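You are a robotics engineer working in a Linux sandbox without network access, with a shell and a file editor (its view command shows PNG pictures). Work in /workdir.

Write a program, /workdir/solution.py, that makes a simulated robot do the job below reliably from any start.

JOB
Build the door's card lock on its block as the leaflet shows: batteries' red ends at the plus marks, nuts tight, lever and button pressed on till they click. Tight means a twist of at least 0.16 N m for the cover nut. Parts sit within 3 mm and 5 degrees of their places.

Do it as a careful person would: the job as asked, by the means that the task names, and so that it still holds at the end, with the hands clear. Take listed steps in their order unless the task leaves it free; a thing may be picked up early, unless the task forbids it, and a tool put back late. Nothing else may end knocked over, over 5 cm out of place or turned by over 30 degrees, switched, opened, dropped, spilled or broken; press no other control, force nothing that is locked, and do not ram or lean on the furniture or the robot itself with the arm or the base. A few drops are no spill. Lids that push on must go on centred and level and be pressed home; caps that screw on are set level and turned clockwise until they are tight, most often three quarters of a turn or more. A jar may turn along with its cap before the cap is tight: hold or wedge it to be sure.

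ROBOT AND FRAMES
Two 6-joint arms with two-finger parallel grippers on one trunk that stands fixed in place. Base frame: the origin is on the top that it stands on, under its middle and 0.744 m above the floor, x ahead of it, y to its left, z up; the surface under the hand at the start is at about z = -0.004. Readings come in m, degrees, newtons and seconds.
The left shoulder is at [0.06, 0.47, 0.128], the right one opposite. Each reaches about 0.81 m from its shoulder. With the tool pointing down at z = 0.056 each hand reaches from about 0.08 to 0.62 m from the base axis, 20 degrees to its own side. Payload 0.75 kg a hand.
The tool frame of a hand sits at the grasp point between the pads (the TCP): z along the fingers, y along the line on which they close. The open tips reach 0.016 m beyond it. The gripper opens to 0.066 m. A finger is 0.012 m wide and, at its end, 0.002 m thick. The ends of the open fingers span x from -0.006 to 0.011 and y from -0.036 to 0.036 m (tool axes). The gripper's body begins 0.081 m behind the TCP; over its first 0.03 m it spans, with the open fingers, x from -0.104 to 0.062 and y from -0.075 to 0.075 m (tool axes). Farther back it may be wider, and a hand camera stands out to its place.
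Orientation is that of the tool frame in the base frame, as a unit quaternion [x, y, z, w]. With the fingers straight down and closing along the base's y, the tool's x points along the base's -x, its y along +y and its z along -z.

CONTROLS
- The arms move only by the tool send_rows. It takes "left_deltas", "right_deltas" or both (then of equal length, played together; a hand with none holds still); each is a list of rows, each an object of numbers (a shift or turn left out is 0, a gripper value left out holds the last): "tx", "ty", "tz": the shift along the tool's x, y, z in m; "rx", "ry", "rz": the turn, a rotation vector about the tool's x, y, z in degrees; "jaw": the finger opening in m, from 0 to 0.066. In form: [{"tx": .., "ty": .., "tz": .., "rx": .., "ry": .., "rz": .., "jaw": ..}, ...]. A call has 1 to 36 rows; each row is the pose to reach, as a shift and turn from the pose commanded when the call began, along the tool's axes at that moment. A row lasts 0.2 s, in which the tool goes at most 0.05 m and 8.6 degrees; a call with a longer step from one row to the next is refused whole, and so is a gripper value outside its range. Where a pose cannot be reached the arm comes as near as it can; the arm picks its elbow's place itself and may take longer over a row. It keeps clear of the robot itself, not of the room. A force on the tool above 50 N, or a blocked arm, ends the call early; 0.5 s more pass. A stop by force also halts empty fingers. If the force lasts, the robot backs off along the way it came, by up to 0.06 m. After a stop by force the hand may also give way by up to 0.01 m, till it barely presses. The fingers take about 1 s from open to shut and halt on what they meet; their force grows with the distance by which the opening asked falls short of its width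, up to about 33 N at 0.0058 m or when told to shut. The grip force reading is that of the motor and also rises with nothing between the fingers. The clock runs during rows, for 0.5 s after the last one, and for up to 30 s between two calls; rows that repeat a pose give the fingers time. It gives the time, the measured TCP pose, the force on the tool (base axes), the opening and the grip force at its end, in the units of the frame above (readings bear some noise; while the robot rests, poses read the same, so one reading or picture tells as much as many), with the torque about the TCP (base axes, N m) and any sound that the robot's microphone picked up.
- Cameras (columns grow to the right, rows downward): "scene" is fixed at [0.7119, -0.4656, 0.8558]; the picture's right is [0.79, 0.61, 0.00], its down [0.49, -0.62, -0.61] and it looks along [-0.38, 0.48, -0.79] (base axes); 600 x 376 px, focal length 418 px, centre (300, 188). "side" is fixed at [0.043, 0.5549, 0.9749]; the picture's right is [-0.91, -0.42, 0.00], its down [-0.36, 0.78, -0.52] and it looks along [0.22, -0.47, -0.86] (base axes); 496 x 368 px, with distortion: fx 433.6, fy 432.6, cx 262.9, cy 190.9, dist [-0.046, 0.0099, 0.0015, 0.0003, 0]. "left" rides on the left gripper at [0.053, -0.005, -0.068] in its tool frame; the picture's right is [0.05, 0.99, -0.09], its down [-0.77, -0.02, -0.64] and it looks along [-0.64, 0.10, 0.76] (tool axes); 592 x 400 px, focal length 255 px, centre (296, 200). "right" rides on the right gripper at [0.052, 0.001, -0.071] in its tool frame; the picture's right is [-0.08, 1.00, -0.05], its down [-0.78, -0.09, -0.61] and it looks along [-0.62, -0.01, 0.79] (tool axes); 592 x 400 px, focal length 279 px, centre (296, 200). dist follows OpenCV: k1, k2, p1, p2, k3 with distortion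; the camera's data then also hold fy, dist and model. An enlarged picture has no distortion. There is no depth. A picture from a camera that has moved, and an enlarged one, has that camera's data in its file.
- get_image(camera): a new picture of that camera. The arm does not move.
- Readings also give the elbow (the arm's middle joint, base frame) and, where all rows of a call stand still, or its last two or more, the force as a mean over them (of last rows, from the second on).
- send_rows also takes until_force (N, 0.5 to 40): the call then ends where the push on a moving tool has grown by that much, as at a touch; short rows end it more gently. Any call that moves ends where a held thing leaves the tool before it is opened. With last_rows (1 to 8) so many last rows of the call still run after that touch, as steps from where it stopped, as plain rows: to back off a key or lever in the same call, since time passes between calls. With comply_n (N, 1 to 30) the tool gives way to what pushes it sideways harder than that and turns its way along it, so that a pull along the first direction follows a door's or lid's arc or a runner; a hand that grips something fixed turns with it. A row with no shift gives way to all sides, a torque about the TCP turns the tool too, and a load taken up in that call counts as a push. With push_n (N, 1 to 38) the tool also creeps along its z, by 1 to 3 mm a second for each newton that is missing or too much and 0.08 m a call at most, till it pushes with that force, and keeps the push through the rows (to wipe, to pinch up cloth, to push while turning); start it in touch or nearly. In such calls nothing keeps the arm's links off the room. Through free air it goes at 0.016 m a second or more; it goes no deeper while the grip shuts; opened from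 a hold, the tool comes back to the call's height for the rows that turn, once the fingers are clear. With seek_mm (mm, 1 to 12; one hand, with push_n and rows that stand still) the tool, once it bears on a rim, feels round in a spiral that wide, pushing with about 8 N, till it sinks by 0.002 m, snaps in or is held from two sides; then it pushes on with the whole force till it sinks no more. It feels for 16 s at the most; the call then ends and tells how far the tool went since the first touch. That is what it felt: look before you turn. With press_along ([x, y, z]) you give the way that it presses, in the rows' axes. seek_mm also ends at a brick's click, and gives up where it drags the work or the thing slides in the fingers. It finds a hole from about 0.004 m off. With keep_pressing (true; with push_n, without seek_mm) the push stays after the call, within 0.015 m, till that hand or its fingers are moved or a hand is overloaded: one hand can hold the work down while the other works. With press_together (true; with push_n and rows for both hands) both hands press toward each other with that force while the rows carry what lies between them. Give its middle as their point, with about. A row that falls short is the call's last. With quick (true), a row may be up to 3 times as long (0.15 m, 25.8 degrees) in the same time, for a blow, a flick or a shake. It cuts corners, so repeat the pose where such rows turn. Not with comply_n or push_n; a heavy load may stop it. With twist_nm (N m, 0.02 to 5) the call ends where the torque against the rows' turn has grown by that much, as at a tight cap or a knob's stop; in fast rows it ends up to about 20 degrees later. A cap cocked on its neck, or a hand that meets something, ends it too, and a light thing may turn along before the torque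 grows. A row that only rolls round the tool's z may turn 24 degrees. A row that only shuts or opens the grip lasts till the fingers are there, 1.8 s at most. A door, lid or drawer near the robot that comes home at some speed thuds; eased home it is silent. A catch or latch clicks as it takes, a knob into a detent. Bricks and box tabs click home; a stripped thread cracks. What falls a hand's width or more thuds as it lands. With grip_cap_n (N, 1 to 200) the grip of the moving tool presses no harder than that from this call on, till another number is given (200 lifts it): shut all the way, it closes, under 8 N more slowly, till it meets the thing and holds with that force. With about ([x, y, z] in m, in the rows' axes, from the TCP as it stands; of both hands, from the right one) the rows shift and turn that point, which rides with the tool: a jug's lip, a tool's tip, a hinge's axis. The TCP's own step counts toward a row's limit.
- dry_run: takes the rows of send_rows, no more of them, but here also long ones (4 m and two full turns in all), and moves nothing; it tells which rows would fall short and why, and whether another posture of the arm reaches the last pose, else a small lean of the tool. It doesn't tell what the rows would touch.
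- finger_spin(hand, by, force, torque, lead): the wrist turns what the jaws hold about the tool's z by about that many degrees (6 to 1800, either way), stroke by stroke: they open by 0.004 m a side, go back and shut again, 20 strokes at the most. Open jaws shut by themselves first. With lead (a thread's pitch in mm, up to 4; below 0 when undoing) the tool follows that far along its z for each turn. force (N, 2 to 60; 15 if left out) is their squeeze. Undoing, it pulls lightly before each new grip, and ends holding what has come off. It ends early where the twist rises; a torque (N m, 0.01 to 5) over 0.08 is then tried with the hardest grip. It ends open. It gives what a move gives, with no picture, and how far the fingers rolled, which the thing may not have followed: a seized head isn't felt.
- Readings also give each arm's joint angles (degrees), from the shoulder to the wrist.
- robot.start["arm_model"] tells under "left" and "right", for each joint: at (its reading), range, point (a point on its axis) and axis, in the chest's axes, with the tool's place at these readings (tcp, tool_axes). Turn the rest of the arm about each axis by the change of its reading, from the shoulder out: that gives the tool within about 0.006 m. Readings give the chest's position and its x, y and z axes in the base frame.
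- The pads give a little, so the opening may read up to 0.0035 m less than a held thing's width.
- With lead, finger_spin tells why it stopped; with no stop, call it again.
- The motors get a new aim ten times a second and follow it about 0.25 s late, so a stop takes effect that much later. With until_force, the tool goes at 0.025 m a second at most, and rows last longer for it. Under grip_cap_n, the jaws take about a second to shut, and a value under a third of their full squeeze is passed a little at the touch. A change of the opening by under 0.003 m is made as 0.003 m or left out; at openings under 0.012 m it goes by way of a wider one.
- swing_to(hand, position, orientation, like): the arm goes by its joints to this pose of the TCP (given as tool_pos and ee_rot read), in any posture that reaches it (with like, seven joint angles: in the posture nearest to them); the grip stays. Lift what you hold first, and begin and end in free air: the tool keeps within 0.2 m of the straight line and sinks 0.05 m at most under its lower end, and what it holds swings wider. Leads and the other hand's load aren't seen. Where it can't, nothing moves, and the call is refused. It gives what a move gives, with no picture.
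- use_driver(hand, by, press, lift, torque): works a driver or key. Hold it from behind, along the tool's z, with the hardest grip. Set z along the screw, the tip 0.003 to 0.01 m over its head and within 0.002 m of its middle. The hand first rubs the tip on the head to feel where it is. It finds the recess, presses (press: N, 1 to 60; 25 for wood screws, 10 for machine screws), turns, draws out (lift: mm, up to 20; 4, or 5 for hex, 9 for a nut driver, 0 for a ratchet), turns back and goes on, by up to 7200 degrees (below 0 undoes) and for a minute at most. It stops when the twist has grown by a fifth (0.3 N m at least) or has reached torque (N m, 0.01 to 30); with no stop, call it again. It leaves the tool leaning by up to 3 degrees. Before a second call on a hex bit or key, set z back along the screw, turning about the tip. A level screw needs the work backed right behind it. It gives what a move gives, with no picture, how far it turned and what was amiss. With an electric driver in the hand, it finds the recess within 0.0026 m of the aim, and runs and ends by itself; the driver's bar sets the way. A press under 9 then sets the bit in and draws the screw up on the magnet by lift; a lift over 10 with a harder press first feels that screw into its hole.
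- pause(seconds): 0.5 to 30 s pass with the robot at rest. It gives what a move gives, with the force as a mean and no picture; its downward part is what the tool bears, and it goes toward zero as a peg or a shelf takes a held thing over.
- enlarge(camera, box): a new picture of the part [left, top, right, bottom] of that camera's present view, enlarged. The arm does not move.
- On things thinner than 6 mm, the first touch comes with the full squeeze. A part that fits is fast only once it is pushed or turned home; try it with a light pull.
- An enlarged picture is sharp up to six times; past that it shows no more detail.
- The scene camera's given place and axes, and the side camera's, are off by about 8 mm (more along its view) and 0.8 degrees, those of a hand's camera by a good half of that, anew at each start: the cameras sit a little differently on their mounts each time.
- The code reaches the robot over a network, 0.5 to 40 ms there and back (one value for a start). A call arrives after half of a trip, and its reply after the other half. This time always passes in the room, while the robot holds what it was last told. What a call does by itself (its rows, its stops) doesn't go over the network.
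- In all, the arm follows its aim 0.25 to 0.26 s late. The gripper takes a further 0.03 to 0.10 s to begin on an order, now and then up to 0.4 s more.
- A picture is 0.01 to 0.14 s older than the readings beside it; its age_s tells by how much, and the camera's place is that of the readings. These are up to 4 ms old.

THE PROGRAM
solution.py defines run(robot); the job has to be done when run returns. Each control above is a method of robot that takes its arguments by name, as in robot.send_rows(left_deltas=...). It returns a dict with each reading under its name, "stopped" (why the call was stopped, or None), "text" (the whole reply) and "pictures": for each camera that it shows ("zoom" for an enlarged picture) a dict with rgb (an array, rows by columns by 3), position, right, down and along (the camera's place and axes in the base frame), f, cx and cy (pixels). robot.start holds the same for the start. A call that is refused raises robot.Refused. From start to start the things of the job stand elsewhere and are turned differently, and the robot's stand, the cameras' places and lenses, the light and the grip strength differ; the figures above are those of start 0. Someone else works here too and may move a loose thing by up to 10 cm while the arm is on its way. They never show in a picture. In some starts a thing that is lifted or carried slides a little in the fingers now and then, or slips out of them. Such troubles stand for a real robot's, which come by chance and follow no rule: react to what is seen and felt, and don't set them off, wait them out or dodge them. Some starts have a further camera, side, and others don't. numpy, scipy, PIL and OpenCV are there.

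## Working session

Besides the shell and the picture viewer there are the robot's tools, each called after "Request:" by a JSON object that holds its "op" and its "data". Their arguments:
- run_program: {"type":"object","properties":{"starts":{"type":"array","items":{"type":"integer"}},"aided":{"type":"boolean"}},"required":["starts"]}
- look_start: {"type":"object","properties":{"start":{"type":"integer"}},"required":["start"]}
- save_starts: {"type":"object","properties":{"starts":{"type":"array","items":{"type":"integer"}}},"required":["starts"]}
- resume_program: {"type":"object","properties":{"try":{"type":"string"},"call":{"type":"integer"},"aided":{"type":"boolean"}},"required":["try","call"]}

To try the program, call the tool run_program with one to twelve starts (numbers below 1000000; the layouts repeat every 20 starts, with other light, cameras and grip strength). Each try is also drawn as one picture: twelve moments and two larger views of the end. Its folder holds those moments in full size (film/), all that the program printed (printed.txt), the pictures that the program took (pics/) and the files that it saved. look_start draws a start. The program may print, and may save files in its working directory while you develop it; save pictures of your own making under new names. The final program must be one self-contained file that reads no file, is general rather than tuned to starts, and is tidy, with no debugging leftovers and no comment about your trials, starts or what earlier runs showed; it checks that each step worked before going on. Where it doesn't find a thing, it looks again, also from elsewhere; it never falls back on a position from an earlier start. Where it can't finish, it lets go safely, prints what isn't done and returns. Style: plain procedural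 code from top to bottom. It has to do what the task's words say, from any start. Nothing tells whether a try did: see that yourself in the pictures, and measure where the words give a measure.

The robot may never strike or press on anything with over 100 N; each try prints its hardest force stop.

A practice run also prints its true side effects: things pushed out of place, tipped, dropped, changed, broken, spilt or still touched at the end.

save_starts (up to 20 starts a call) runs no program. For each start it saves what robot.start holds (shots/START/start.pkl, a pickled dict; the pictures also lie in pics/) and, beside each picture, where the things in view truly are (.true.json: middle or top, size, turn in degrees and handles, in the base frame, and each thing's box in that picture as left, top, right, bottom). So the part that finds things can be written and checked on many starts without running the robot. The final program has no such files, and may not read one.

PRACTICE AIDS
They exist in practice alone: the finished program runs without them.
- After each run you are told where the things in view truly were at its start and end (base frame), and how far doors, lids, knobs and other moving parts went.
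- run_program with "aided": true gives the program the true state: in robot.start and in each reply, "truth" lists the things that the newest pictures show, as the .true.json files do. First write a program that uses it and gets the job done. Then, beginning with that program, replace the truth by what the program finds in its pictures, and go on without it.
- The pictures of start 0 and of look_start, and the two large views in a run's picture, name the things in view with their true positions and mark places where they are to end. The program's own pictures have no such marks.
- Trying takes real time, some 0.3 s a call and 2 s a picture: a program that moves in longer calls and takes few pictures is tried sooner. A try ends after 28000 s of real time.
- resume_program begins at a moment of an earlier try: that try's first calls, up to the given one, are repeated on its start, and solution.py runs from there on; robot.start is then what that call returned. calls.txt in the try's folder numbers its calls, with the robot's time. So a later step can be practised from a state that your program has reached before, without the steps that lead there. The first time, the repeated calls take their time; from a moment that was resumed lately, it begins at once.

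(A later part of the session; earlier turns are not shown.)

```bash
cd /workdir && cat src/g_plan.py src/h_find.py
```

```text
# ---------------------------------------------------------------- choosing holds and ways

FINGER_TIP, PAD_MIDDLE, PAD_HALF = 16 * MM, 3 * MM, 6 * MM
PICK_RISE, APPROACH_GAP, RELEASE_GAP = 48 * MM, 13 * MM, 5 * MM
TILTS = tuple(range(-56, 57, 8))


def body_of(item):
    return PARTS[item['kind']]['body']


def middle_of(kind, pose):
    return carry(pose, np.array(PARTS[kind]['middle']) * MM)


def hand_of(opening):
    return hand_bulk(round(min(opening, OPEN) / MM))


def obstacles(work, skip=()):
    """The shapes and poses of all that stands on the table, but for the items to skip."""
    fixed = [(body, work['board']) for body in (BOARD, TABLE, FIXTURES, LEAFLET)] + [(BLOCK, work['block']), (ROBOT_FEET, np.eye(4))]
    loose = [item for item in work['items'] if item['pose'] is not None and not any(item is other for other in skip)]
    return fixed + [(body_of(item), item['pose']) for item in loose]


def on_board(work, points):
    """How far inside the board's edge each point lies, seen from above."""
    return -outside(carry(inverse(work['board']), np.reshape(points, (-1, 3))) * (1, 1, 0), {'planes': BOARD['planes'][:, :4]})


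def rested(work, kind, pose):
    """The pose raised or lowered till the part touches the board or the table."""
    points = carry(pose, PARTS[kind]['body']['points'])
    ground = work['board'][2, 3] + np.where(on_board(work, points) > 0, BOARD_TOP, TABLE_TOP) * MM
    return shift(0, 0, (ground - points[:, 2]).max()) @ pose


def hold_pose(grip, yaw, tilt):
    """The tool's pose in the part's frame, leaning by tilt about the line on which the fingers close."""
    slant = np.radians(tilt)
    depth = max((grip['at'][2] - grip['low'] - PAD_HALF * abs(np.sin(slant))) / np.cos(slant), 3 * MM)
    return shift(grip['at']) @ turn(EZ, yaw) @ turn(EY, tilt) @ DOWN @ shift(-PAD_MIDDLE, 0, depth - FINGER_TIP)


def lifted(tool, height):
    """The tool's pose moved up, as nearly straight as the plane between the fingers allows."""
    return shift(unit(EZ - tool[:3, 1] * tool[2, 1]) * height) @ tool


def strain(arm, tool, rise, roll=0):
    """A cost for the arm's posture at a pose and at a rise above it; infinite if one is out of reach or leaves no room to roll."""
    cost = (angle(tool[:3, 2], -EZ) / 25) ** 2
    for pose in (tool, lifted(tool, rise)):
        q = joints_for(arm, pose)
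        if min(joint_room(q), JOINT_HIGH[5] - arm['sense'] * q[5] - roll) < 2:
            return np.inf
        cost += (max(58 - q[2], 0) / 18) ** 2 + (max(20 - min((q - JOINT_LOW).min(), (JOINT_HIGH - q).min()), 0) / 18) ** 2
    return cost


def squeeze(tool, opening, things):
    """A cost for how little room the hand has at a pose and on its way up; infinite if it would touch."""
    hand = hand_of(opening)
    if clearance(hand, tool, things, 1 * MM) < 0.2 * MM:
        return np.inf
    room = min(clearance(hand, lifted(tool, height), things, 7 * MM) for height in (6 * MM, 20 * MM, 40 * MM))
    return np.inf if room < 0.5 * MM else (7 - room / MM) ** 2 / 8


def cheapest(options):
    """The best of some options (cost, further cost, choice); the further cost is a function, called only where it can matter."""
    best = (np.inf, None)
    for cost, further, choice in sorted(options, key=lambda option: option[0]):
        if cost >= best[0]:
            break
        best = min(best, (cost + further(), choice), key=lambda pair: pair[0])
    return best


def seats_for(work, item, goal, hold):
    """The poses that count as the goal, with a cost for each: turned by the part's symmetry, and leaning where that may be."""
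    turned = [goal['pose'] @ turn(EZ, yaw) for yaw in range(0, 360, PARTS[item['kind']]['period'] or 15)]
    leaning = [(1 + (by / 16) ** 2, rested(work, item['kind'], pose @ turn(hold[:3, 1], by))) for pose in turned for by in goal.get('leans', ())]
    return [(0, pose) for pose in turned] + leaning


def best_seat(work, arm, item, goal, hold, width):
    """The best pose in which to put down a part that is held like this, with its cost."""
    nested = [other for other in work['items'] if item['kind'] == 'battery' and other['step'] is not None]
    things = obstacles(work, [item] + nested)
    return cheapest([(cost + strain(arm, pose @ hold, goal['hover'], goal.get('roll', 0)), functools.partial(squeeze, pose @ hold, width + RELEASE_GAP, things), pose)
                     for cost, pose in seats_for(work, item, goal, hold)])


def best_move(work, item, start, goal):
    """The best way to carry a part from a pose to a goal, with its cost: the arm, the grip and the tool's pose on the part."""
    things, period, known, options = obstacles(work, [item]), PARTS[item['kind']]['period'] or 15, {}, []

    def further(arm, grip, hold, key):
        if key not in known:
            known[key] = best_seat(work, arm, item, goal, hold, grip['width'])[0]
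        return known[key] + (squeeze(start @ hold, grip['width'] + APPROACH_GAP, things) if known[key] < np.inf else 0)

    for arm in work['arms'].values():
        for grip in PARTS[item['kind']]['grips']:
            for tilt in goal.get('tilts', TILTS):
                for yaw in grip['yaws']:
                    hold, key = hold_pose(grip, yaw, tilt), (arm['name'], grip['width'], tilt, yaw % period)
                    options.append((strain(arm, start @ hold, PICK_RISE), functools.partial(further, arm, grip, hold, key), (arm, grip, hold)))
    return cheapest(options)


def free_spots(work, item):
    """Poses in which the part would stand flat and clear of all else, within the reach of both arms."""
    kind, body = item['kind'], body_of(item)
    things = [thing for thing in obstacles(work, [item]) if thing[0] is not BOARD and thing[0] is not TABLE]
    places = [(x, y) for x in np.arange(0.13, 0.36, 0.015) for y in np.arange(-0.12, 0.121, 0.03)]
    spots = []
    for yaw in range(0, PARTS[kind]['period'] or 1, 45):
        found = []
        for x, y in sorted(places, key=lambda p: np.hypot(p[0] - 0.24, p[1] / 2)):
            pose = rested(work, kind, shift(x, y, 0) @ turn(EZ, heading(work['block'][:3, 0]) + yaw) @ shift(-body['middle']))
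            inside = on_board(work, carry(pose, body['points']))
            flat = inside.min() > 2 * MM or inside.max() < -15 * MM
            apart = all(np.linalg.norm(pose[:3, 3] - other[:3, 3]) > 0.05 for other in found)
            if flat and apart and len(found) < 3 and clearance(body, pose, things) > 18 * MM:
                found.append(pose)
        spots += found
    return spots


def plan_move(work, item, goal):
    """The next carry that brings a part towards its goal: straight there, or first to a spot from where that is easier."""
    cost, move = best_move(work, item, item['pose'], goal)
    best = (cost, move, goal)
    if cost > 9:
        leans = (-24, -12, 12, 24) if item['pose'][2, 2] < 0.7 else ()
        onward = [(best_move(work, item, pose, goal)[0], pose) for pose in free_spots(work, item)]
        for later, pose in sorted(onward, key=lambda pair: pair[0]):
            if later + 4 < best[0]:
                stop = {'pose': pose, 'hover': 30 * MM, 'leans': leans}
                cost, move = best_move(work, item, item['pose'], stop)
                best = min(best, (cost + later + 3, move, stop), key=lambda plan: plan[0])
    if best[0] == np.inf:
        raise Trouble(f"the {item['kind']} lies where no hand can take it")
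    return (*best[1], best[2])


def raised(arm, q, height):
    """A posture that holds the hand higher by about so much."""
    straight_up = joints_for(arm, shift(0, 0, height) @ tool_at(arm, q))
    if joint_room(straight_up) > 8:
        return straight_up
    back = np.degrees(height / np.linalg.norm(tool_at(arm, q)[:2, 3] - arm['shoulder'][:2]))
    return np.clip(q + (0, -back, 0, 0, back, 0), JOINT_LOW, JOINT_HIGH)


def rise(arm, height):
    """Takes the hand up, as straight as the arm allows."""
    try:
        glide(arm, lifted(tool_at(arm), height), 0.008, free=False)
    except Trouble:
        follow(arm, sweep(arm, arm['q'], raised(arm, arm['q'], height)), free=False)


def travel(work, arm, goal):
    """Takes the hand to a pose by a way that keeps it and its load clear of everything."""
    other = next(a for a in work['arms'].values() if a is not arm)
    things = obstacles(work, [arm['held']['item']] if arm['held'] else []) + [(hand_of(OPEN), tool_at(other))]
    bodies = [(hand_of(max(arm['opening'], arm['jaw'])), np.eye(4))]
    if arm['held']:
        bodies.append((body_of(arm['held']['item']), arm['held']['pose']))

    def room(q):
        return min(clearance(body, tool_at(arm, q) @ place, things, 20 * MM) for body, place in bodies)

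    if arm['lost'] and room(arm['q']) > 10 * MM:
        regain_track(arm)
    arm['trim'] = np.eye(4)
    start, end = arm['q'], joints_for(arm, goal)
    if joint_room(end) < 0:
        raise Trouble('a pose is out of reach')
    need, routes = min(20 * MM, 0.9 * room(start), 0.9 * room(end)), []
    for first, last in ((0, 0), (0, 0.06), (0.06, 0), (0.06, 0.06), (0.12, 0.06), (0.06, 0.12), (0.12, 0.12), (0.2, 0.2)):
        stops = [start] + [raised(arm, q, height) for q, height in ((start, first), (end, last)) if height] + [end]
        path = [q for a, b in zip(stops, stops[1:]) for q in sweep(arm, a, b)]
        routes.append((min(map(room, path)), path))
        if routes[-1][0] >= need:
            break
    least, path = max(routes, key=lambda route: route[0])
    if least < min(need, 4 * MM):
        raise Trouble('there is no clear way for the hand')
    if follow(arm, path)['stopped']:
        raise Trouble('the hand met something on its way')
    arm['parked'] = False


def parking_pose(arm):
    return shift(0.29, 0.42 * arm['side'], 0.21) @ turn(EZ, -20 * arm['side']) @ DOWN


def park(work, arm):
    if not arm.get('parked'):
        travel(work, arm, parking_pose(arm))
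        arm['parked'] = True


def take_turn(work, arm):
    """Gets the other arm out of this one's way."""
    park(work, next(a for a in work['arms'].values() if a is not arm))

# ---------------------------------------------------------------- finding the loose parts

SURVEY = ((0.14, 0.25, -10, 0), (0.25, 0.25, 3, 0), (0.37, 0.25, 12, 0), (0.51, 0.25, 25, 0),
          (0.32, 0.42, 12, -50), (0.2, 0.1, 22, -75), (0.42, 0.08, 30, -50), (0.5, 0.45, 20, 0))


def survey_pose(arm, spot, slant, yaw):
    """The tool's pose that has a spot in the middle of the camera's free half, looking along a heading at a slant from straight down."""
    facing = turn(EZ, yaw) @ turn(EY, -slant - 19) @ frame(np.column_stack([EY, EX, -EZ]), (0, 0, 0))
    return shift(spot) @ facing @ shift(0, 0.107, -0.312) @ inverse(arm['mount'])


def squared(kind, pose):
    """The same pose, with a round part's free turn chosen so that its y axis lies level."""
    if kind == 'battery':
        side = unit(np.cross(EZ, pose[:3, 0]))
        upright = np.column_stack([pose[:3, 0], side, np.cross(pose[:3, 0], side)])
        return frame(upright, middle_of(kind, pose)) @ shift(-np.array(PARTS[kind]['middle']) * MM)
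    if PARTS[kind]['period'] == 0 and pose[2, 2] < 0.98:
        return pose @ turn(EZ, wrap(heading(pose[2, :2]), 180))
    return pose


def nearest_turn(kind, pose, like):
    """Of the poses that look the same as this one, that which is nearest to another."""
    period, apart = PARTS[kind]['period'], heading((inverse(pose) @ like)[:2, 0])
    return pose @ turn(EZ, period * round(apart / period) if period else apart)


def postures(work, kind, spot):
    """The poses in which a part can rest with its middle over a spot."""
    part, turns = PARTS[kind], []
    for rest, period in [(np.eye(4), part['period'])] + [(turn(EX, by), 360) for by in part.get('tips', ())]:
        turns += [turn(EZ, yaw) @ rest for yaw in np.arange(0, period or 1, np.clip(0.25 / part['body']['radius'], 3, 15))]
    inside = on_board(work, spot + np.array([0 * EX, EX, EY]) * MM)
    if -part['body']['radius'] - 10 * MM < inside[0] < 12 * MM:
        edge = np.cross(np.r_[inside[1:] - inside[0], 0], EZ)
        turns += [turn(edge, by) @ rest for by in part.get('overhangs', ()) for rest in turns if rest[2, 2] > 0.999]
    return [rested(work, kind, shift(spot) @ rest @ shift(-np.array(part['middle']) * MM)) for rest in turns]


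def screens_for(work, arm, spot, skip):
    """What may hide a spot from the hand's camera, with poses in the camera's frame."""
    camera = camera_at(arm)
    sight = np.linspace(spot, camera[:3, 3], 12)
    near = [(body, pose) for body, pose in obstacles(work, skip)
            if body is not BOARD and body is not TABLE and outside(carry(inverse(pose), sight), body).min() < 0.07]
    return [finger_screen(arm)] + [(body, inverse(camera) @ pose, 0.0) for body, pose in near]


def settled(work, kind, pose):
    """The pose in which a part comes to rest from about this one, or None if it would fall far over."""
    points, middle = carry(pose, PARTS[kind]['body']['points']), middle_of(kind, pose)
    ground = np.full(len(points), work['board'][2, 3] + TABLE_TOP * MM)
    for body, place in ((BOARD, work['board']), (FIXTURES, work['board']), (BLOCK, work['block'])):
        for planes in body['planes']:
            top = place[2, 3] + planes[planes[:, 2].argmax(), 3]
            over = outside(carry(inverse(place), points), {'planes': planes[None, planes[:, 2] == 0]}) < 0
            ground = np.where(over & (points[:, 2] > top - 6 * MM), np.maximum(ground, top), ground)
    levers = np.c_[np.ones(len(points)), points[:, :2] - middle[:2]]
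    lowest = linprog([1, 0, 0], -levers / MM, (points[:, 2] - ground) / MM, bounds=[(-0.01, 0.01), (-0.2, 0.2), (-0.2, 0.2)])
    if not lowest.success or np.abs(lowest.x[1:]).max() > 0.199:
        return None
    rise, slope_x, slope_y = lowest.x
    return shift(middle + rise * EZ) @ lean(EZ, np.array([-slope_x, -slope_y, 1])) @ shift(-middle) @ pose


def hue_at(picture, pixels):
    """The names of the hues at some pixels; 'glare' where the picture is burnt out."""
    hues, tones = (sample(picture[key], pixels[None])[0] for key in ('hues', 'tones'))
    nearest = np.linalg.norm(hues[:, None] - np.array(list(HUES.values())), axis=2).argmin(1)
    return np.where(tones.min(1) > 0.6 * picture['tones'][::8, ::8].max(), 'glare', np.array(list(HUES))[nearest])


def paint_share(picture, kind, seen):
    """How well a part at this pose (camera frame) has its colours, from 0 to 1."""
    names = [(hue_at(picture, project(picture, carry(seen, points))), hue) for hue, points in PAINT[kind]]
    return np.mean([min(1.5 * np.mean(found == hue) + 0.9 * np.mean(found == 'glare'), 1) for found, hue in names])


def fit_loose(picture, kind, pose, camera, screens, reach, tilt):
    """Fits a part that rests at about this pose (base frame), give or take a tilt.  Gives its pose and a score up to 1."""
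    body, seen = PARTS[kind]['body'], inverse(camera) @ pose
    seen = fit([picture], body, seen, screens, reach, stiffness(10, 1.5, 15, tilt, camera[2, :3], seen[:3, :3] @ body['middle']))[0]
    return squared(kind, camera @ seen), support(picture, body, seen, screens) * (0.4 + 0.6 * paint_share(picture, kind, seen))


def look_for(work, picture, camera, kind, spot, radius, screens):
    """The best fit of a part within a radius of a spot: its pose and score."""
    poses, eye = postures(work, kind, spot), inverse(camera)
    ground = eye @ shift(middle_of(kind, poses[0]))
    cell = max(0.8 * MM, PARTS[kind]['body']['radius'] / 60, ground[2, 3] / picture['f'], radius / 40)
    by_tilt, fits = {}, []
    for match, pose in search(picture, PARTS[kind]['body'], [eye @ pose for pose in poses], ground, radius, cell, screens, None):
        by_tilt.setdefault(round(angle(pose[:3, 2], eye[:3, 2])), []).append((match, pose))
    for tries in by_tilt.values():
        for _, pose in sorted(tries[:10], key=lambda t: -t[0] * (0.4 + 0.6 * paint_share(picture, kind, t[1])))[:3]:
            fits.append(fit_loose(picture, kind, rested(work, kind, camera @ pose), camera, screens, max(3 * MM, 2 * cell), 5))
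    return max(fits, key=lambda f: f[1], default=(None, 0))


def at_height(eye, points, height):
    """Where the sight lines to some points pass a height."""
    return eye + (points - eye) * (height - eye[2]) / (points[..., 2:] - eye[2])


def behind(eye, points, body, pose, margin):
    return hidden(carry(inverse(pose), points), carry(inverse(pose), eye), body, margin)


def new_view(work, arm, picture):
    """A picture with those of its edges that nothing known accounts for, as points on the board's plane with their grain."""
    camera, field = camera_at(arm), grain(picture['tones'], np.ones((1, 1)))
    rows, columns = 2 * np.array(np.nonzero(np.linalg.norm(field[::2, ::2], axis=2) > 0.4))
    sights = np.c_[(np.c_[columns, rows] - picture['centre']) / picture['f'], np.ones(len(rows))]
    eye, fingers = camera[:3, 3], (finger_screen(arm)[0], tool_at(arm))
    points = at_height(eye, carry(camera, sights), work['board'][2, 3] + BOARD_TOP * MM)
    stray = (np.abs(points[:, :2] - (0.36, 0)) < (0.33, 0.6)).all(1)
    stray &= (on_board(work, points) > 7 * MM) | ~behind(eye, points, BOARD, work['board'], 4 * MM)
    cramped = (np.abs(rows / len(field) - 0.5) > 0.42) | (np.abs(sights[:, 0]) > 0.85) | behind(eye, points, *fingers, 7 * MM)
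    view = {'picture': picture, 'arm': dict(arm), 'eye': eye, 'points': points, 'stray': stray, 'sightings': [], 'tried': {},
            'grain': field[rows, columns] @ (1, 1j), 'worth': np.where(cramped, 0.25, 1)}
    for body, pose in [fingers] + obstacles(work)[2:]:
        account_for(view, body, pose, (12 if body is ROBOT_FEET else 2 if body is fingers[0] else 5) * MM)
    return view


def account_for(view, body, pose, margin):
    stray = view['stray']
    stray[stray] = ~behind(view['eye'], view['points'][stray], body, pose, margin)


def busiest(view, tried):
    """The untried point round which stray edges crowd the most in more than one direction, and how much they do."""
    points, grains, worth = (view[key][view['stray']] for key in ('points', 'grain', 'worth'))
    if len(points) < 8:
        return 0, None
    near = cKDTree(points[::4]).sparse_distance_matrix(cKDTree(points), 14 * MM, output_type='coo_matrix').astype(bool).tocsr()
    crowd = (near @ np.abs(grains) - np.abs(near @ grains)) * worth[::4]
    for point in tried:
        crowd *= np.linalg.norm(points[::4] - point, axis=1) > 22 * MM
    return crowd.max(), points[::4][crowd.argmax()]


def identify(work, view, point, kinds):
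    """Which of these kinds of part is seen towards a point on the board's plane: its score, kind and pose."""
    picture, camera, best = view['picture'], camera_at(view['arm']), (0, None, None)
    points, grains = view['points'][view['stray']], view['grain'][view['stray']]
    near = np.linalg.norm(points - point, axis=1) < 24 * MM
    hues = hue_at(picture, project(picture, carry(inverse(camera), point + dots(range(-30, 31, 3), range(-30, 31, 3), 0))))
    screens = screens_for(work, view['arm'], point, ())
    for kind in kinds:
        body, hue = PARTS[kind]['body'], PAINT[kind][0][0]
        if (hues == hue).sum() >= 2 or hue == 'plain':
            spot = at_height(view['eye'], point, point[2] + PARTS[kind]['middle'][2] * MM)
            pose, score = look_for(work, picture, camera, kind, spot, body['radius'], screens)
            if score > 0.1 and np.linalg.norm((middle_of(kind, pose) - spot)[:2]) > 5 * MM:
                again = look_for(work, picture, camera, kind, middle_of(kind, pose), 10 * MM, screens)
                pose, score = max((pose, score), again, key=lambda f: f[1])
            if score > best[0]:
                own = behind(view['eye'], points, body, pose, 4 * MM)
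                crowd = np.abs(grains[own]).sum() - abs(grains[own].sum())
                best = max(best, (score * min(own[near].mean() / 0.8, 1) * min(crowd / 30, 1), kind, pose), key=lambda b: b[0])
    return best


def missing(work):
    return [item for item in work['items'] if item['pose'] is None]


def book(work, views, sighting, strictness=1.0):
    """Takes a sighting for a missing part, if it is good enough and its place is not taken.  Says whether it did."""
    score, kind, pose = sighting
    item = next((item for item in missing(work) if item['kind'] == kind), None)
    solid = [(body, place) for body, place in obstacles(work)[2:] if body is not FIXTURES or kind != 'spindle']
    if item is None or score < strictness * SURE[kind] or clearance(body_of(item), pose, solid, 0) < -4 * MM:
        return False
    item['pose'], item['measured'] = pose, 0
    for view in views:
        account_for(view, body_of(item), pose, 7 * MM)
    return True


def study_views(work, views, strictness):
    """Books the missing parts that these views show.  The small plain ones, which a bit of another part may mimic, come last."""
    stand = carry(work['board'], np.r_[SPINDLE_STAND, 0] * MM)
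    for view in views:
        if not view['tried'] and any(item['kind'] == 'spindle' for item in missing(work)):
            screens = screens_for(work, view['arm'], stand, ())
            pose, score = look_for(work, view['picture'], camera_at(view['arm']), 'spindle', stand, 4 * MM, screens)
            book(work, views, (score, 'spindle', pose))
    for small in (False, True):
        while kinds := sorted({item['kind'] for item in missing(work) if (item['kind'] in ('spindle', 'nut', 'button')) == small}):
            (crowd, point), view = max(((busiest(view, view['tried'].setdefault(small, [])), view) for view in views), key=lambda pair: pair[0][0])
            if crowd < 10:
                break
            view['tried'][small].append(point)
            view['sightings'].append(identify(work, view, point, kinds))
            book(work, views, view['sightings'][-1])
        for sighting in sorted((sighting for view in views for sighting in view['sightings']), key=lambda sighting: -sighting[0]):
            book(work, views, sighting, strictness)


def reachable_view(arm, spot):
    """A survey pose for a spot that this arm reaches, or None."""
    poses = (survey_pose(arm, spot, slant, yaw * arm['side']) for yaw in (0, -45, -90, 45) for slant in (5, 15, -8, 28))
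    return next((pose for pose in poses if joint_room(joints_for(arm, pose)) > 5), None)


def find_parts(work, last_seen=None):
    """Looks over the table till no part is missing, beginning where one was last seen."""
    stops = [(arm, np.array([x, y * arm['side'], 0]), slant, yaw * arm['side'])
             for some in (SURVEY[:4], SURVEY[4:]) for arm in work['arms'].values() for x, y, slant, yaw in some]
    if last_seen is not None:
        stops.sort(key=lambda stop: np.linalg.norm(stop[1] - last_seen) + (stop[1][1] * last_seen[1] < 0))
    stops = [(arm, survey_pose(arm, *rest)) for arm, *rest in stops]
    if last_seen is not None:
        stops.insert(0, (stops[0][0], reachable_view(stops[0][0], last_seen * (1, 1, 0))))
    views = []
    for count, (arm, pose) in enumerate(stops, 1):
        if pose is None or joint_room(joints_for(arm, pose)) < 0:
            continue
        take_turn(work, arm)
        arm['jaw'] = OPEN
        travel(work, arm, pose)
        views.append(new_view(work, arm, panorama(arm)))
        if last_seen is not None or count >= 8:
            study_views(work, views, 0.7 if count > 2 else 0.85)
        if not missing(work):
            return
    study_views(work, views, 0.5)


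def measure(work, arm, item):
    """Looks at a loose part from where the hand is and updates its pose.  Says whether it is there."""
    kind, camera = item['kind'], camera_at(arm)
    spot = middle_of(kind, item['pose'])
    picture, screens = snap(arm, around(carry(item['pose'], body_of(item)['points']), 12 * MM)), screens_for(work, arm, spot, [item])
    pose, score = fit_loose(picture, kind, item['pose'], camera, screens, 2.5 * MM, 3)
    if score < 0.9 * item['measured'] or not item['measured']:
        pose, score = max((pose, score), look_for(work, picture, camera, kind, spot, 15 * MM, screens), key=lambda f: f[1])
    if score < 0.7 * SURE[kind]:
        return False
    at_rest = None if kind == 'spindle' else settled(work, kind, pose)
    if at_rest is not None:
        at_rest, rest_score = fit_loose(picture, kind, at_rest, camera, screens, 2.5 * MM, 0.15)
        pose = at_rest if rest_score > 0.8 * score else pose
    item['pose'], item['measured'] = squared(kind, nearest_turn(kind, pose, item['pose'])), score
    return True
```

```bash
cd /workdir && cat src/d_parts.py src/c_fit.py
```

```text
# ---------------------------------------------------------------- the lock's parts and the work board
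# The block's frame has its origin on the middle of the steel plate, x towards the battery end and the label at -y.
# Each part's frame sits at its foot and is turned as the part is in the finished lock.

BOARD_TOP, TABLE_TOP, COVER_TOP = -46, -57, 29
SPINDLE_STAND = (-240, 50)
NUT_PITCH = 0.8 * MM
TWIST_LEAST, TWIST_AIM = 0.16, 0.205  # N m: what counts as tight, and that with a margin
SPINDLE_X, BOLT_X, STUD_X, HOLDER_X, SLOT_PITCH, SPINDLE_DEPTH = -55, -102, 136, 87, 17.8, 20


def pin(x, y, size, height, tip, foot=0):
    return [disc(x, y, size, foot, height - 2, rims='' if foot else 'bottom'), round_hole(x, y, tip, height)]


BLOCK = shape(
    box(0, 0, 340, 110, BOARD_TOP, -2, 1.5, 'top sides'), box(0, 0, 292.1, 55.1, -2, 0, 0, 'top'),
    patch(SPINDLE_X, 0, 8.7, 8.7, 0), *pin(BOLT_X, 0, 5.9, 38, 3.6),
    *[p for x in (-STUD_X, STUD_X) for p in [disc(x, 0, 8.9, 0, 26), *pin(x, 0, 4.9, 39, 3, 26)]],
    *[p for x, y in ((-12, 14), (-12, -14), (24, 18), (24, -18), (53.5, 0), (120.5, 0)) for p in pin(x, y, 3.9, 9, 1.6)])
BOARD = shape(box(0, -60, 778, 328, TABLE_TOP, BOARD_TOP))
TABLE = shape(box(0, 0, 3000, 3000, TABLE_TOP - 40, TABLE_TOP, 0, 'bottom'))
FIXTURES = shape(
    box(*SPINDLE_STAND, 32, 32, BOARD_TOP, BOARD_TOP + 22), box(-316, -175, 12, 30, BOARD_TOP, BOARD_TOP + 22),
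    *[box(x, y + side, 6, 3, BOARD_TOP, BOARD_TOP + 3) for x in (226, 264) for y in (-50, 0, 50) for side in (-7.5, 7.5)])
LEAFLET = shape(moved(box(0, 25, 426, 50, 0, 302), shift(0, 110 * MM, TABLE_TOP * MM) @ turn(EX, -30)))
ROBOT_FEET = shape(disc(0, 0, 116, -20, 170), *[p for y in (470, -470) for p in (
    box(60, y, 218, 218, -20, 2), disc(60, y, 218, 0, 14), disc(60, y, 136, 0, 75), disc(60, y, 116, 75, 170))])


def holder_shape():
    pieces = [box(0, 0, 54.4, 54, 0, 3.7, 0, 'bottom')]
    for side in (1, -1):
        pieces += [box(side * 27.25, 0, 2.6, 54.1, 0, 15.4), box(0, side * 26.2, 52, 1.7, 0, 10.3, 0, 'top'),
                   box(0, side * 8.9, 52, 2.45, 0, 10.1, 0, 'top'), box(side * 33.2, 0, 9.2, 15.2, 0, 3.3, 0, 'top'),
                   round_hole(side * 33.5, 0, 6, 3.3)]
    for y, plus in ((SLOT_PITCH, 17.2), (0, -17.2), (-SLOT_PITCH, 17.2)):
        pieces += [patch(plus, y, 13.5, 11.2, 3.8), patch(-plus, y, 8.4, 2.2, 3.8)]
    return shape(*pieces)


def cover_shape():
    """The strokes printed on the reader fix the cover lengthwise when its holes are out of view."""
    strokes = ((6, -10.5, -7.5), (31.1, -14.5, -3.3), (43.1, -14.5, -3.3), (45.5, -12.5, -5.3), (53.9, -10.5, -7.5),
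               *[(x, 7, 11) for x in (15.8, 26.5, 33.5, 44.2)])
    return shape(box(0, 0, 300.3, 63.3, 0, 30.8), box(30, 0, 83.8, 36, 28, 41.8, 3),
                 *[round_hole(x, 0, size, 30.8) for x, size in ((-STUD_X, 6.4), (BOLT_X, 8.8), (SPINDLE_X, 13.3), (STUD_X, 6.4))],
                 *[mark(line((x, y0, 42), (x, y1, 42), EZ, EZ)) for x, y0, y1 in strokes])


def nut_shape():
    slopes = np.radians(np.arange(5, 35, 6))
    out = np.c_[np.sin(slopes), 0 * slopes, np.cos(slopes)]
    dome = mark(edge_rows(15.9 * out + 1.1 * EZ, np.cross(EY, out), out @ turn(EZ, 15)[:3, :3], out @ turn(EZ, -15)[:3, :3], 0.01))
    knurl = mark(line((10, 0.35, 1), (10, 0.35, 13), EX, EX)[::3])
    return shape(disc(0, 0, 19.8, 0, 14.2, rims='bottom'), toothed(20.1, 19.15, 24, 0.26, 0.8, 14.2), round_hole(0, 0, 17.85, 14.2),
                 round_hole(0, 0, 5.6, 0, -EZ), *[moved(piece, turn(EZ, by)) for by in range(0, 360, 30) for piece in (dome, knurl)])


def lever_shape():
    """The lever mirrors too much to be fitted by its tones, so it goes by hue; its short ends count twice."""
    handle = box(0, -44.4, 21.2, 110.3, 22, 36, 3)
    ends = mark(handle['edges'][np.abs(handle['edges'][:, 3]) > 0.9])
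    return dict(shape(disc(0, 0, 42, 0, 3.4), disc(0, 0, 24, 8, 22, rims=''), handle, ends), by='hues')


def grip(width, low, height, yaws, x=0, y=0):
    """A way to hold a part: the fingers close at these yaws, bear on it at this height and reach down to low."""
    return {'width': width * MM, 'low': low * MM, 'at': np.array([x, y, height]) * MM, 'yaws': yaws}


ALONG, ACROSS, ROUND = (0, 180), (90, 270), tuple(np.arange(0, 360, 15))

# period: the turn about z that leaves a part as it was, 0 for any.  middle: its middle (mm).
PARTS = {
    'spindle': {
        'body': shape(box(0, 0, 7.7, 7.7, 0, 68, 0, 'sides bottom'), patch(0, 0, 7.3, 7.3, 68)),
        'period': 90, 'middle': (0, 0, 34), 'tips': (90,), 'grips': [grip(8, 50, 58, ALONG + ACROSS)]},
    'cassette': {
        'body': shape(disc(0, 0, 43.8, 0, 11.2, rims='bottom'), round_hole(0, 0, 42.5, 12), patch(0, 0, 8.7, 8.7, 12)),
        'period': 90, 'middle': (0, 0, 6), 'overhangs': (16, 24, 32), 'weight': 0.8, 'grips': [grip(44, 2, 7, ROUND)]},
    'bush': {
        'body': shape(disc(0, 0, 24, 0, 13), round_hole(0, 0, 6.85, 13)),
        'period': 0, 'middle': (0, 0, 6.5), 'tips': (90,), 'overhangs': (30, 42), 'grips': [grip(24, 2.5, 8, ROUND)]},
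    'wheel': {
        'body': shape(disc(0, 0, 31, 0, 12, rims=''), toothed(32.1, 28.15, 16, 0.26, 0.75, 12), patch(0, 0, 8.7, 8.7, 12)),
        'period': 90, 'middle': (0, 0, 6), 'overhangs': (23, 33), 'grips': [grip(31, 2, 7, tuple(np.arange(11.25, 360, 22.5)))]},
    'motor': {
        'body': shape(box(0, 0, 21.8, 39.8, 0, 5.8), box(0, 0, 21.8, 18.8, 5.9, 21, 3.85), round_hole(0, 14.05, 5.65, 5.8),
                      round_hole(0, -14.05, 5.65, 5.8)),
        'period': 180, 'middle': (0, 0, 10.5), 'overhangs': (18, 30), 'grips': [grip(19, 10, 14.5, ALONG), grip(22, 8, 13.5, ACROSS)]},
    'circuit': {
        'body': shape(box(0, 0, 35.6, 47.7, 0, 4), box(-2, 0, 18, 22, 4, 17, 1), box(13.5, 0, 6.8, 17.8, 4, 10.9),
                      round_hole(0, 18, 5.9, 4), round_hole(0, -18, 5.9, 4),
                      *[patch(x, y, 4.1, 2.1, 4.9) for x in (-14, -8, 10) for y in (-20, -15, 15, 20)]),
        'period': 360, 'middle': (0, 0, 8.5), 'overhangs': (14, 23), 'grips': [grip(22, 7, 12, ALONG, -2)]},
    'holder': {
        'body': holder_shape(), 'period': 360, 'middle': (0, 0, 7.7), 'overhangs': (11, 18), 'grips': [grip(54, 2, 6.5, ALONG)]},
    'battery': {
        'body': shape(*[moved(p, shift(0, 0, 7 * MM) @ turn(EY, 90)) for p in (disc(0, 0, 14, -25, 23.9), band(14, 12))]),
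        'period': 360, 'middle': (0, 0, 7), 'overhangs': (16,), 'grips': [grip(14, 3.5, 7, ALONG)], 'top': grip(0, 14, 14, ALONG)},
    'cover': {
        'body': cover_shape(), 'period': 360, 'middle': (0, 0, 21), 'weight': 4.5, 'grips': [grip(36, 32.5, 36.5, ALONG, 4)]},
    'nut': {
        'body': nut_shape(), 'period': 0, 'middle': (0, 0, 8.5), 'tips': (90, 126), 'overhangs': (36,), 'grips': [grip(20, 3, 8.5, ROUND)]},
    'lever': {
        'body': lever_shape(), 'period': 360, 'middle': (0, -39.5, 18), 'tips': (8, 16, 23), 'weight': 1.5, 'grips': [grip(22, 23, 29, ACROSS, 0, -16)],
        'top': grip(0, 36, 36, ROUND, 0, -8)},
    'button': {
        'body': shape(disc(0, 0, 21.9, 0, 12, rims='bottom'), disc(0, 0, 25.9, 11.5, 23, 2.3), round_hole(0, 0, 22.5, 23),
                      round_hole(0, 0, 6.6, 0, -EZ)),
        'period': 0, 'middle': (0, 0, 11.5), 'tips': (80,), 'overhangs': (32,), 'grips': [grip(26, 10, 17, ROUND)],
        'top': grip(0, 23, 23, ROUND)},
}


def dots(xs, ys, z):
    return np.array([(x, y, z) for x in xs for y in ys]) * MM


# Shares of red, green and blue light, and points of each part that show them.
HUES = {'red': (0.72, 0.13, 0.15), 'brass': (0.55, 0.34, 0.11), 'blue': (0.1, 0.27, 0.63), 'plain': (0.33, 0.35, 0.32), 'green': (0.23, 0.51, 0.26)}
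PAINT = {
    'spindle': [('plain', dots((-1, 1), (-1, 1), 68))],
    'cassette': [('plain', dots((-12, 12), (-12, 0, 12), 12))],
    'bush': [('red', dots((-6, 6), (-5, 0, 5), 9))],
    'wheel': [('plain', dots((-8, 8), (-7, 0, 7), 12))],
    'motor': [('brass', dots((-7, 7), (-17, 17), 5.8)), ('plain', dots((-5, 5), (-3, 3), 21))],
    'circuit': [('plain', dots((-6, 2), (-6, 6), 17))],
    'holder': [('red', dots((13, 21), (-21, -14.5, 14.5, 21), 4)), ('plain', dots((-4, 4), (-18, 0, 18), 4))],
    'battery': [('blue', dots((-20, -12, -4, 4), (0,), 7)), ('red', dots((17, 20), (-2, 2), 10))],
    'cover': [('brass', dots((-120, -80, -35, 90, 115), (-18, 18), 31)), ('plain', dots((0, 20, 40, 60), (-10, 10), 42))],
    'nut': [('plain', dots((-4, 4), (-4, 0, 4), 11))],
    'lever': [('brass', dots((-6, 6), (-92, -70, -48, -26, 0), 30))],
    'button': [('brass', ring(0, 0, 20, 21)[::4, :3])],
}
# The score above which a sighting of each kind is trusted.  Half of it will do for want of a better one.
SURE = {'spindle': 0.42, 'cassette': 0.36, 'bush': 0.46, 'wheel': 0.44, 'motor': 0.44, 'circuit': 0.34, 'holder': 0.38, 'battery': 0.38,
        'cover': 0.45, 'nut': 0.3, 'lever': 0.34, 'button': 0.3}


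def finger_pieces(opening, sections, edges=range(12)):
    """Both fingers in the tool's frame, from their sections: x from and to, y from and to beyond the pad, z."""
    pieces = []
    for side in (1, -1):
        rings = [(np.array([[x1, y0, z], [x0, y0, z], [x0, y1, z], [x1, y1, z]]) + (0, opening / 2 / MM, 0)) * (1, side, 1)
                 for x0, x1, y0, y1, z in sections]
        pieces += [wedge(a, b, edges) for a, b in zip(rings, rings[1:])]
    return pieces


FINGER = ((-1.2, 8.65, 0, 1.5, 16), (-14.4, 15.7, 3.7, 17.6, -20), (-21, 19, 7, 33, -42), (-24, 25, 8, 27, -62))


@functools.lru_cache(maxsize=None)
def hand_bulk(millimetres):
    """The fingers at this opening with their pads, the gripper's body, its camera and the wrist."""
    fingers = finger_pieces(millimetres * MM, ((-2.5, 9, 0, 2, 16), (-15, 17, 0, 19, -20), (-22, 22, 0, 34, -42), (-30, 30, 0, 40, -81)))
    return shape(*fingers, box(-21, 0, 174, 158, -150, -77), box(55, 0, 36, 50, -90, -58), disc(0, 0, 90, -250, -150))


def step(kind, x, y, z, entry, yaw=0, **more):
    """A step of the leaflet: where the part's foot ends up (mm), and how far above that it meets its pin or hole."""
    return {'kind': kind, 'seat': shift(x * MM, y * MM, z * MM) @ turn(EZ, yaw), 'entry': entry * MM, 'hover': (entry + 20) * MM, **more}


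STEPS = [
    step('spindle', SPINDLE_X, 0, -SPINDLE_DEPTH, SPINDLE_DEPTH),
    step('cassette', SPINDLE_X, 0, 0, 68 - SPINDLE_DEPTH, on='spindle'),
    step('bush', BOLT_X, 0, 0, 38),
    step('wheel', SPINDLE_X, 0, 12, 56 - SPINDLE_DEPTH, on='spindle'),
    step('motor', -12, 0, 0, 9),
    step('circuit', 24, 0, 0, 9),
    step('holder', HOLDER_X, 0, 0, 9),
    *[step('battery', HOLDER_X, side * SLOT_PITCH, 3, 9, 0 if side else 180, on='holder', short=4 * MM, bite=2.5 * MM) for side in (0, 1, -1)],
    step('cover', 0, 0, -2, 24, hover=72 * MM, first_view=2, then=13 * MM),
    *[step('nut', side * STUD_X, 0, COVER_TOP, 10, tilts=(0,), bite=2.5 * MM, roll=140) for side in (1, -1)],
    step('lever', SPINDLE_X, 0, COVER_TOP, 39 - SPINDLE_DEPTH, on='spindle', clicks=True, droops=(4, 8)),
    step('button', BOLT_X, 0, COVER_TOP, 9, clicks=True)]

# ---------------------------------------------------------------- fitting shapes to pictures

def prepare(picture):
    """A picture made ready for edge work, its tones in proportion to the light."""
    tones = cv2.GaussianBlur((picture['rgb'].astype(np.float32) / 255) ** 2, (0, 0), 0.8)
    return {'rgb': picture['rgb'], 'tones': tones, 'hues': (tones + 0.002) / (tones.sum(2, keepdims=True) + 0.006), 'f': picture['f'],
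            'centre': np.array([picture['cx'] - 0.5, picture['cy'] - 0.5])}


def project(picture, points):
    return picture['centre'] + picture['f'] * points[..., :2] / np.maximum(points[..., 2:], 1e-4)


def sample(image, where):
    where = where.astype(np.float32)
    return cv2.remap(image, where[..., 0], where[..., 1], cv2.INTER_LINEAR, borderMode=cv2.BORDER_REPLICATE)


def seen_edges(body, pose, screens=()):
    """Edge samples that neither the body nor a screen (shape, pose, margin) hides; poses in the camera's frame."""
    points, along, shows = outline(body, inverse(pose)[:3, 3])
    for other, place, margin in screens:
        back = inverse(place)
        shows[shows] = ~hidden(carry(back @ pose, points[shows]), back[:3, 3], other, margin)
    return points[shows], along[shows], np.flatnonzero(shows)


def in_picture(picture, points, along, border=3):
    """Pixel places and pixel normals of edge samples (camera frame), and which of them lie in the picture."""
    at = project(picture, points)
    way = along[:, :2] - points[:, :2] * along[:, 2:] / np.maximum(points[:, 2:], 1e-4)
    size = np.array(picture['tones'].shape[1::-1])
    inside = (points[:, 2] > 0.01) & (at > border).all(1) & (at < size - 1 - border).all(1)
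    return at, unit(way[:, ::-1] * (1, -1)), inside & (np.linalg.norm(way, axis=1) > 0.15)


def find_steps(image, at, normal, reach):
    """For each sample the three clearest steps in tone along its normal: their offsets (pixels) and clearness (0..1)."""
    offsets = np.arange(-reach - 2, reach + 3)
    comb = at[:, None] + offsets[None, :, None] * normal[:, None]
    side = (normal[:, ::-1] * (1.5, -1.5))[:, None]
    left, middle, right = (sample(image, comb + k * side) for k in (-1, 0, 1))
    tones = (left + middle + right) / 3
    slope = np.linalg.norm(tones[:, 2:] - tones[:, :-2], axis=2)
    skew = np.linalg.norm(right - left, axis=2)[:, 2:-2] / 1.5
    before, peak, after = slope[:, :-2], slope[:, 1:-1], slope[:, 2:]
    faint = 0.02 * (tones[:, 2:-2].mean(2) + 0.0016) ** 1.5
    clear = peak ** 2 / (peak ** 2 + faint + 6 * skew ** 2) * ((peak >= before) & (peak > after))
    exact = offsets[2:-2] + (after - before) / np.maximum(4 * peak - 2 * before - 2 * after, 1e-6)
    best = np.argsort(-clear * (1 - 0.3 * np.abs(offsets[2:-2]) / reach), 1)[:, :3]
    return np.take_along_axis(exact, best, 1), np.take_along_axis(clear, best, 1)


def match_edges(pictures, body, pose, screens, reach):
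    """Pairs each seen edge sample with planes through the eye on which it may lie.  reach is in metres."""
    points, along, index = seen_edges(body, pose, screens)
    placed, along = carry(pose, points), along @ pose[:3, :3].T
    free, found = np.ones(len(points), bool), []
    for picture in sorted(pictures, key=lambda p: -p['f']):
        at, normal, use = in_picture(picture, placed, along)
        use &= free
        free &= ~use
        if use.any():
            pixel = placed[use, 2] / picture['f']
            pixels = int(np.clip(reach / np.median(pixel), 3, 40))
            offset, clear = find_steps(picture[body.get('by', 'tones')], at[use], normal[use], pixels)
            level = (((at[use] - picture['centre']) * normal[use]).sum(1)[:, None] + offset) / picture['f']
            found.append((points[use], normal[use], level, clear, pixel, index[use]))
    return [np.concatenate(column) for column in zip(*found)] if found else None


def misfit(matches, pose, width):
    """Each sample's distance from its likeliest step (m), its weight, and how the distance changes with the pose."""
    points, normal, level, clear, pixel, _ = matches
    placed = carry(pose, points)
    distance = (normal * placed[:, :2]).sum(1)[:, None] - level * placed[:, 2:]
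    width = np.maximum(width, 0.9 * pixel)[:, None]
    weight = clear / (1 + (distance / width) ** 2) ** 2
    rows, best = np.arange(len(points)), weight.argmax(1)
    slope = np.c_[normal, -level[rows, best]]
    return distance[rows, best], weight[rows, best], np.c_[slope, np.cross(placed - pose[:3, 3], slope)]


def stiffness(across, along, twist, tilt, axis=EZ, pivot=np.zeros(3)):
    """How firmly a pose is expected: within so many mm across and along an axis, and degrees about it and away from it.

    The pivot, given from the pose's origin, is the point that the shifts refer to."""
    part = np.outer(axis, axis)
    K, lever = np.zeros((6, 6)), np.eye(6)
    K[:3, :3] = part / (along * MM) ** 2 + (np.eye(3) - part) / (across * MM) ** 2
    K[3:, 3:] = part / np.radians(twist) ** 2 + (np.eye(3) - part) / np.radians(tilt) ** 2
    lever[:3, 3:] = np.cross(np.eye(3), pivot).T
    return lever.T @ K @ lever


def fit(pictures, body, pose, screens=(), reach=3 * MM, prior=None, expected=None):
    """Draws a pose (camera frame) onto the edges in pictures from one viewpoint.

    Gives the pose, the share of its edges that were found, and how firmly they fix it."""
    prior = stiffness(20, 20, 20, 20) if prior is None else prior
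    expected = pose if expected is None else expected
    weight, firmness = np.zeros(1), np.zeros((6, 6))
    for width in np.geomspace(reach / 2, 0.15 * MM, 4):
        matches = match_edges(pictures, body, pose, screens, 2.2 * width)
        if matches is None or len(matches[0]) < 12:
            return pose, 0.0, np.zeros((6, 6))
        noise = np.maximum(2.5 * matches[4], 1.5 * width)
        for _ in range(5):
            distance, weight, slope = misfit(matches, pose, width)
            pull = slope.T * (weight / noise ** 2)
            firmness = pull @ slope
            pose = nudge(pose, np.linalg.solve(firmness + prior, prior @ gap(pose, expected) - pull @ distance))
    return pose, misfit(matches, pose, 0.35 * MM)[1].mean(), firmness


def fit_widely(picture, body, pose, screens, scatter, prior, count=8):
    """The best of several fits that start up to about scatter (m) away from a pose: its pose and share."""
    swing = np.degrees(1.5 * scatter / body['radius'])
    spread = np.linalg.inv(prior + stiffness(scatter / MM, scatter / MM, swing, swing))
    starts = np.random.default_rng(0).multivariate_normal(np.zeros(6), spread, count // 2)
    fits = [fit([picture], body, nudge(pose, start), screens, 2.5 * MM, prior, pose)[:2] for start in (np.zeros(6), *starts, *-starts)]
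    return max(fits, key=lambda f: f[1] - 0.005 * gap(pose, f[0]) @ prior @ gap(pose, f[0]))


def support(picture, body, pose, screens):
    """How well a picture bears out a pose, up to 1: the outline has to be in view, and to be found in all its directions."""
    matches = match_edges([picture], body, pose, screens, 1 * MM)
    if matches is None:
        return 0.0
    sights = unit(carry(pose, matches[0]))
    length = 1 / cKDTree(sights).query_ball_point(sights, 1.5 * MM / np.linalg.norm(pose[:3, 3]), return_length=True)
    ways = np.radians(np.arange(0, 180, 22.5))
    facing = (matches[1] @ (np.cos(ways), np.sin(ways))) ** 4 * length[:, None]
    shares = misfit(matches, pose, 0.35 * MM)[1] @ facing / (facing.sum(0) + 0.01)
    in_view = len(sights) / max(len(seen_edges(body, pose)[0]), 1)
    return np.sqrt(shares.min() * shares.mean()) * min(in_view / 0.6, 1)


def flatten(picture, ground, half, cell):
    """The picture's tones on a square of the ground plane (its pose in the camera's frame), and where there are any."""
    n = int(half / cell)
    from_cells = np.c_[ground[:3, :2] * cell, carry(ground, (-n * cell, -n * cell, 0))]
    warp = np.array([[picture['f'], 0, picture['centre'][0]], [0, picture['f'], picture['centre'][1]], [0, 0, 1]]) @ from_cells
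    blur = 0.4 * cell * picture['f'] / max(ground[2, 3], 0.03)
    tones = cv2.GaussianBlur(picture['tones'], (0, 0), blur) if blur > 0.6 else picture['tones']
    flags, size = cv2.INTER_LINEAR | cv2.WARP_INVERSE_MAP, (2 * n + 1, 2 * n + 1)
    covered = cv2.warpPerspective(np.ones(tones.shape[:2], np.float32), warp, size, flags=flags)
    return cv2.warpPerspective(tones, warp, size, flags=flags, borderMode=cv2.BORDER_REPLICATE), covered > 0.99


def grain(tones, covered):
    """The direction of the edges at each place, as a vector at twice their angle and up to 1 long."""
    tones = np.sqrt(np.sqrt(tones + 0.0004))
    gx, gy = cv2.Sobel(tones, -1, 1, 0, scale=0.25), cv2.Sobel(tones, -1, 0, 1, scale=0.25)
    moments = np.dstack([(gx * gx - gy * gy).sum(2), 2 * (gx * gy).sum(2), (gx * gx + gy * gy).sum(2)])
    moments = cv2.GaussianBlur(moments, (0, 0), 0.6)
    return cv2.GaussianBlur(moments[..., :2] / (moments[..., 2:] + 0.05 ** 2) * covered[..., None], (0, 0), 0.7)


def cast(points, along, ground, cell):
    """Edge samples (camera frame) thrown onto the ground plane: their cells and their grain."""
    back = inverse(ground)
    eye, ends = back[:3, 3], carry(back, np.stack([points, points + along * 1e-4]))
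    ends = (eye + (ends - eye) * (eye[2] / np.maximum(eye[2] - ends[..., 2:], 1e-3)))[..., :2] / cell
    cells, first = np.unique(np.round(ends[0]) @ (1, 1j), return_index=True)
    way = unit(ends[1] - ends[0])[first]
    return np.c_[cells.real, cells.imag].astype(int), np.c_[way[:, 1] ** 2 - way[:, 0] ** 2, -2 * way[:, 0] * way[:, 1]]


def match_grain(field, cells, pattern, n):
    """How well the pattern at these cells fits the field, for every shift of up to n cells from its middle."""
    middle = len(field) // 2
    keep = (np.abs(cells) <= middle - n).all(1)
    if keep.sum() < 8:
        return np.zeros((2 * n + 1, 2 * n + 1), np.float32)
    cells, low, high = cells[keep], cells[keep].min(0), cells[keep].max(0)
    stamp = np.zeros((*(high - low + 1)[::-1], 2), np.float32)
    np.add.at(stamp, tuple((cells - low).T[::-1]), pattern[keep] / len(cells))
    window = field[middle - n + low[1]:middle + n + high[1] + 1, middle - n + low[0]:middle + n + high[0] + 1]
    return cv2.matchTemplate(window, stamp, cv2.TM_CCORR)


def search(picture, body, poses, ground, radius, cell, screens=(), keep=4):
    """The best few of these poses (camera frame), each slid by up to radius along the ground plane."""
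    stamps = []
    for pose in poses:
        points, along, _ = seen_edges(body, pose, screens)
        points, along = carry(pose, points), along @ pose[:3, :3].T
        use = in_picture(picture, points, along, -0.5 * radius * picture['f'] / max(pose[2, 3], 0.05))[2]
        if use.sum() >= 8:
            stamps.append((pose, *cast(points[use], along[use], ground, cell)))
    if not stamps:
        return []
    n = int(radius / cell)
    half = min(max(np.abs(cells).max() for _, cells, _ in stamps) + n + 2, 450) * cell
    field, peaks = grain(*flatten(picture, ground, half, cell)), []
    for pose, cells, pattern in stamps:
        score = match_grain(field, cells, pattern, n)
        rows, columns = np.nonzero(score >= cv2.dilate(score, np.ones((5, 5), np.uint8)))
        for i in np.argsort(-score[rows, columns])[:4]:
            slide = ground[:3, :2] @ (columns[i] - n, rows[i] - n) * cell
            peaks.append((score[rows[i], columns[i]], shift(slide) @ pose))
    return sorted(peaks, key=lambda peak: -peak[0])[:keep]
```

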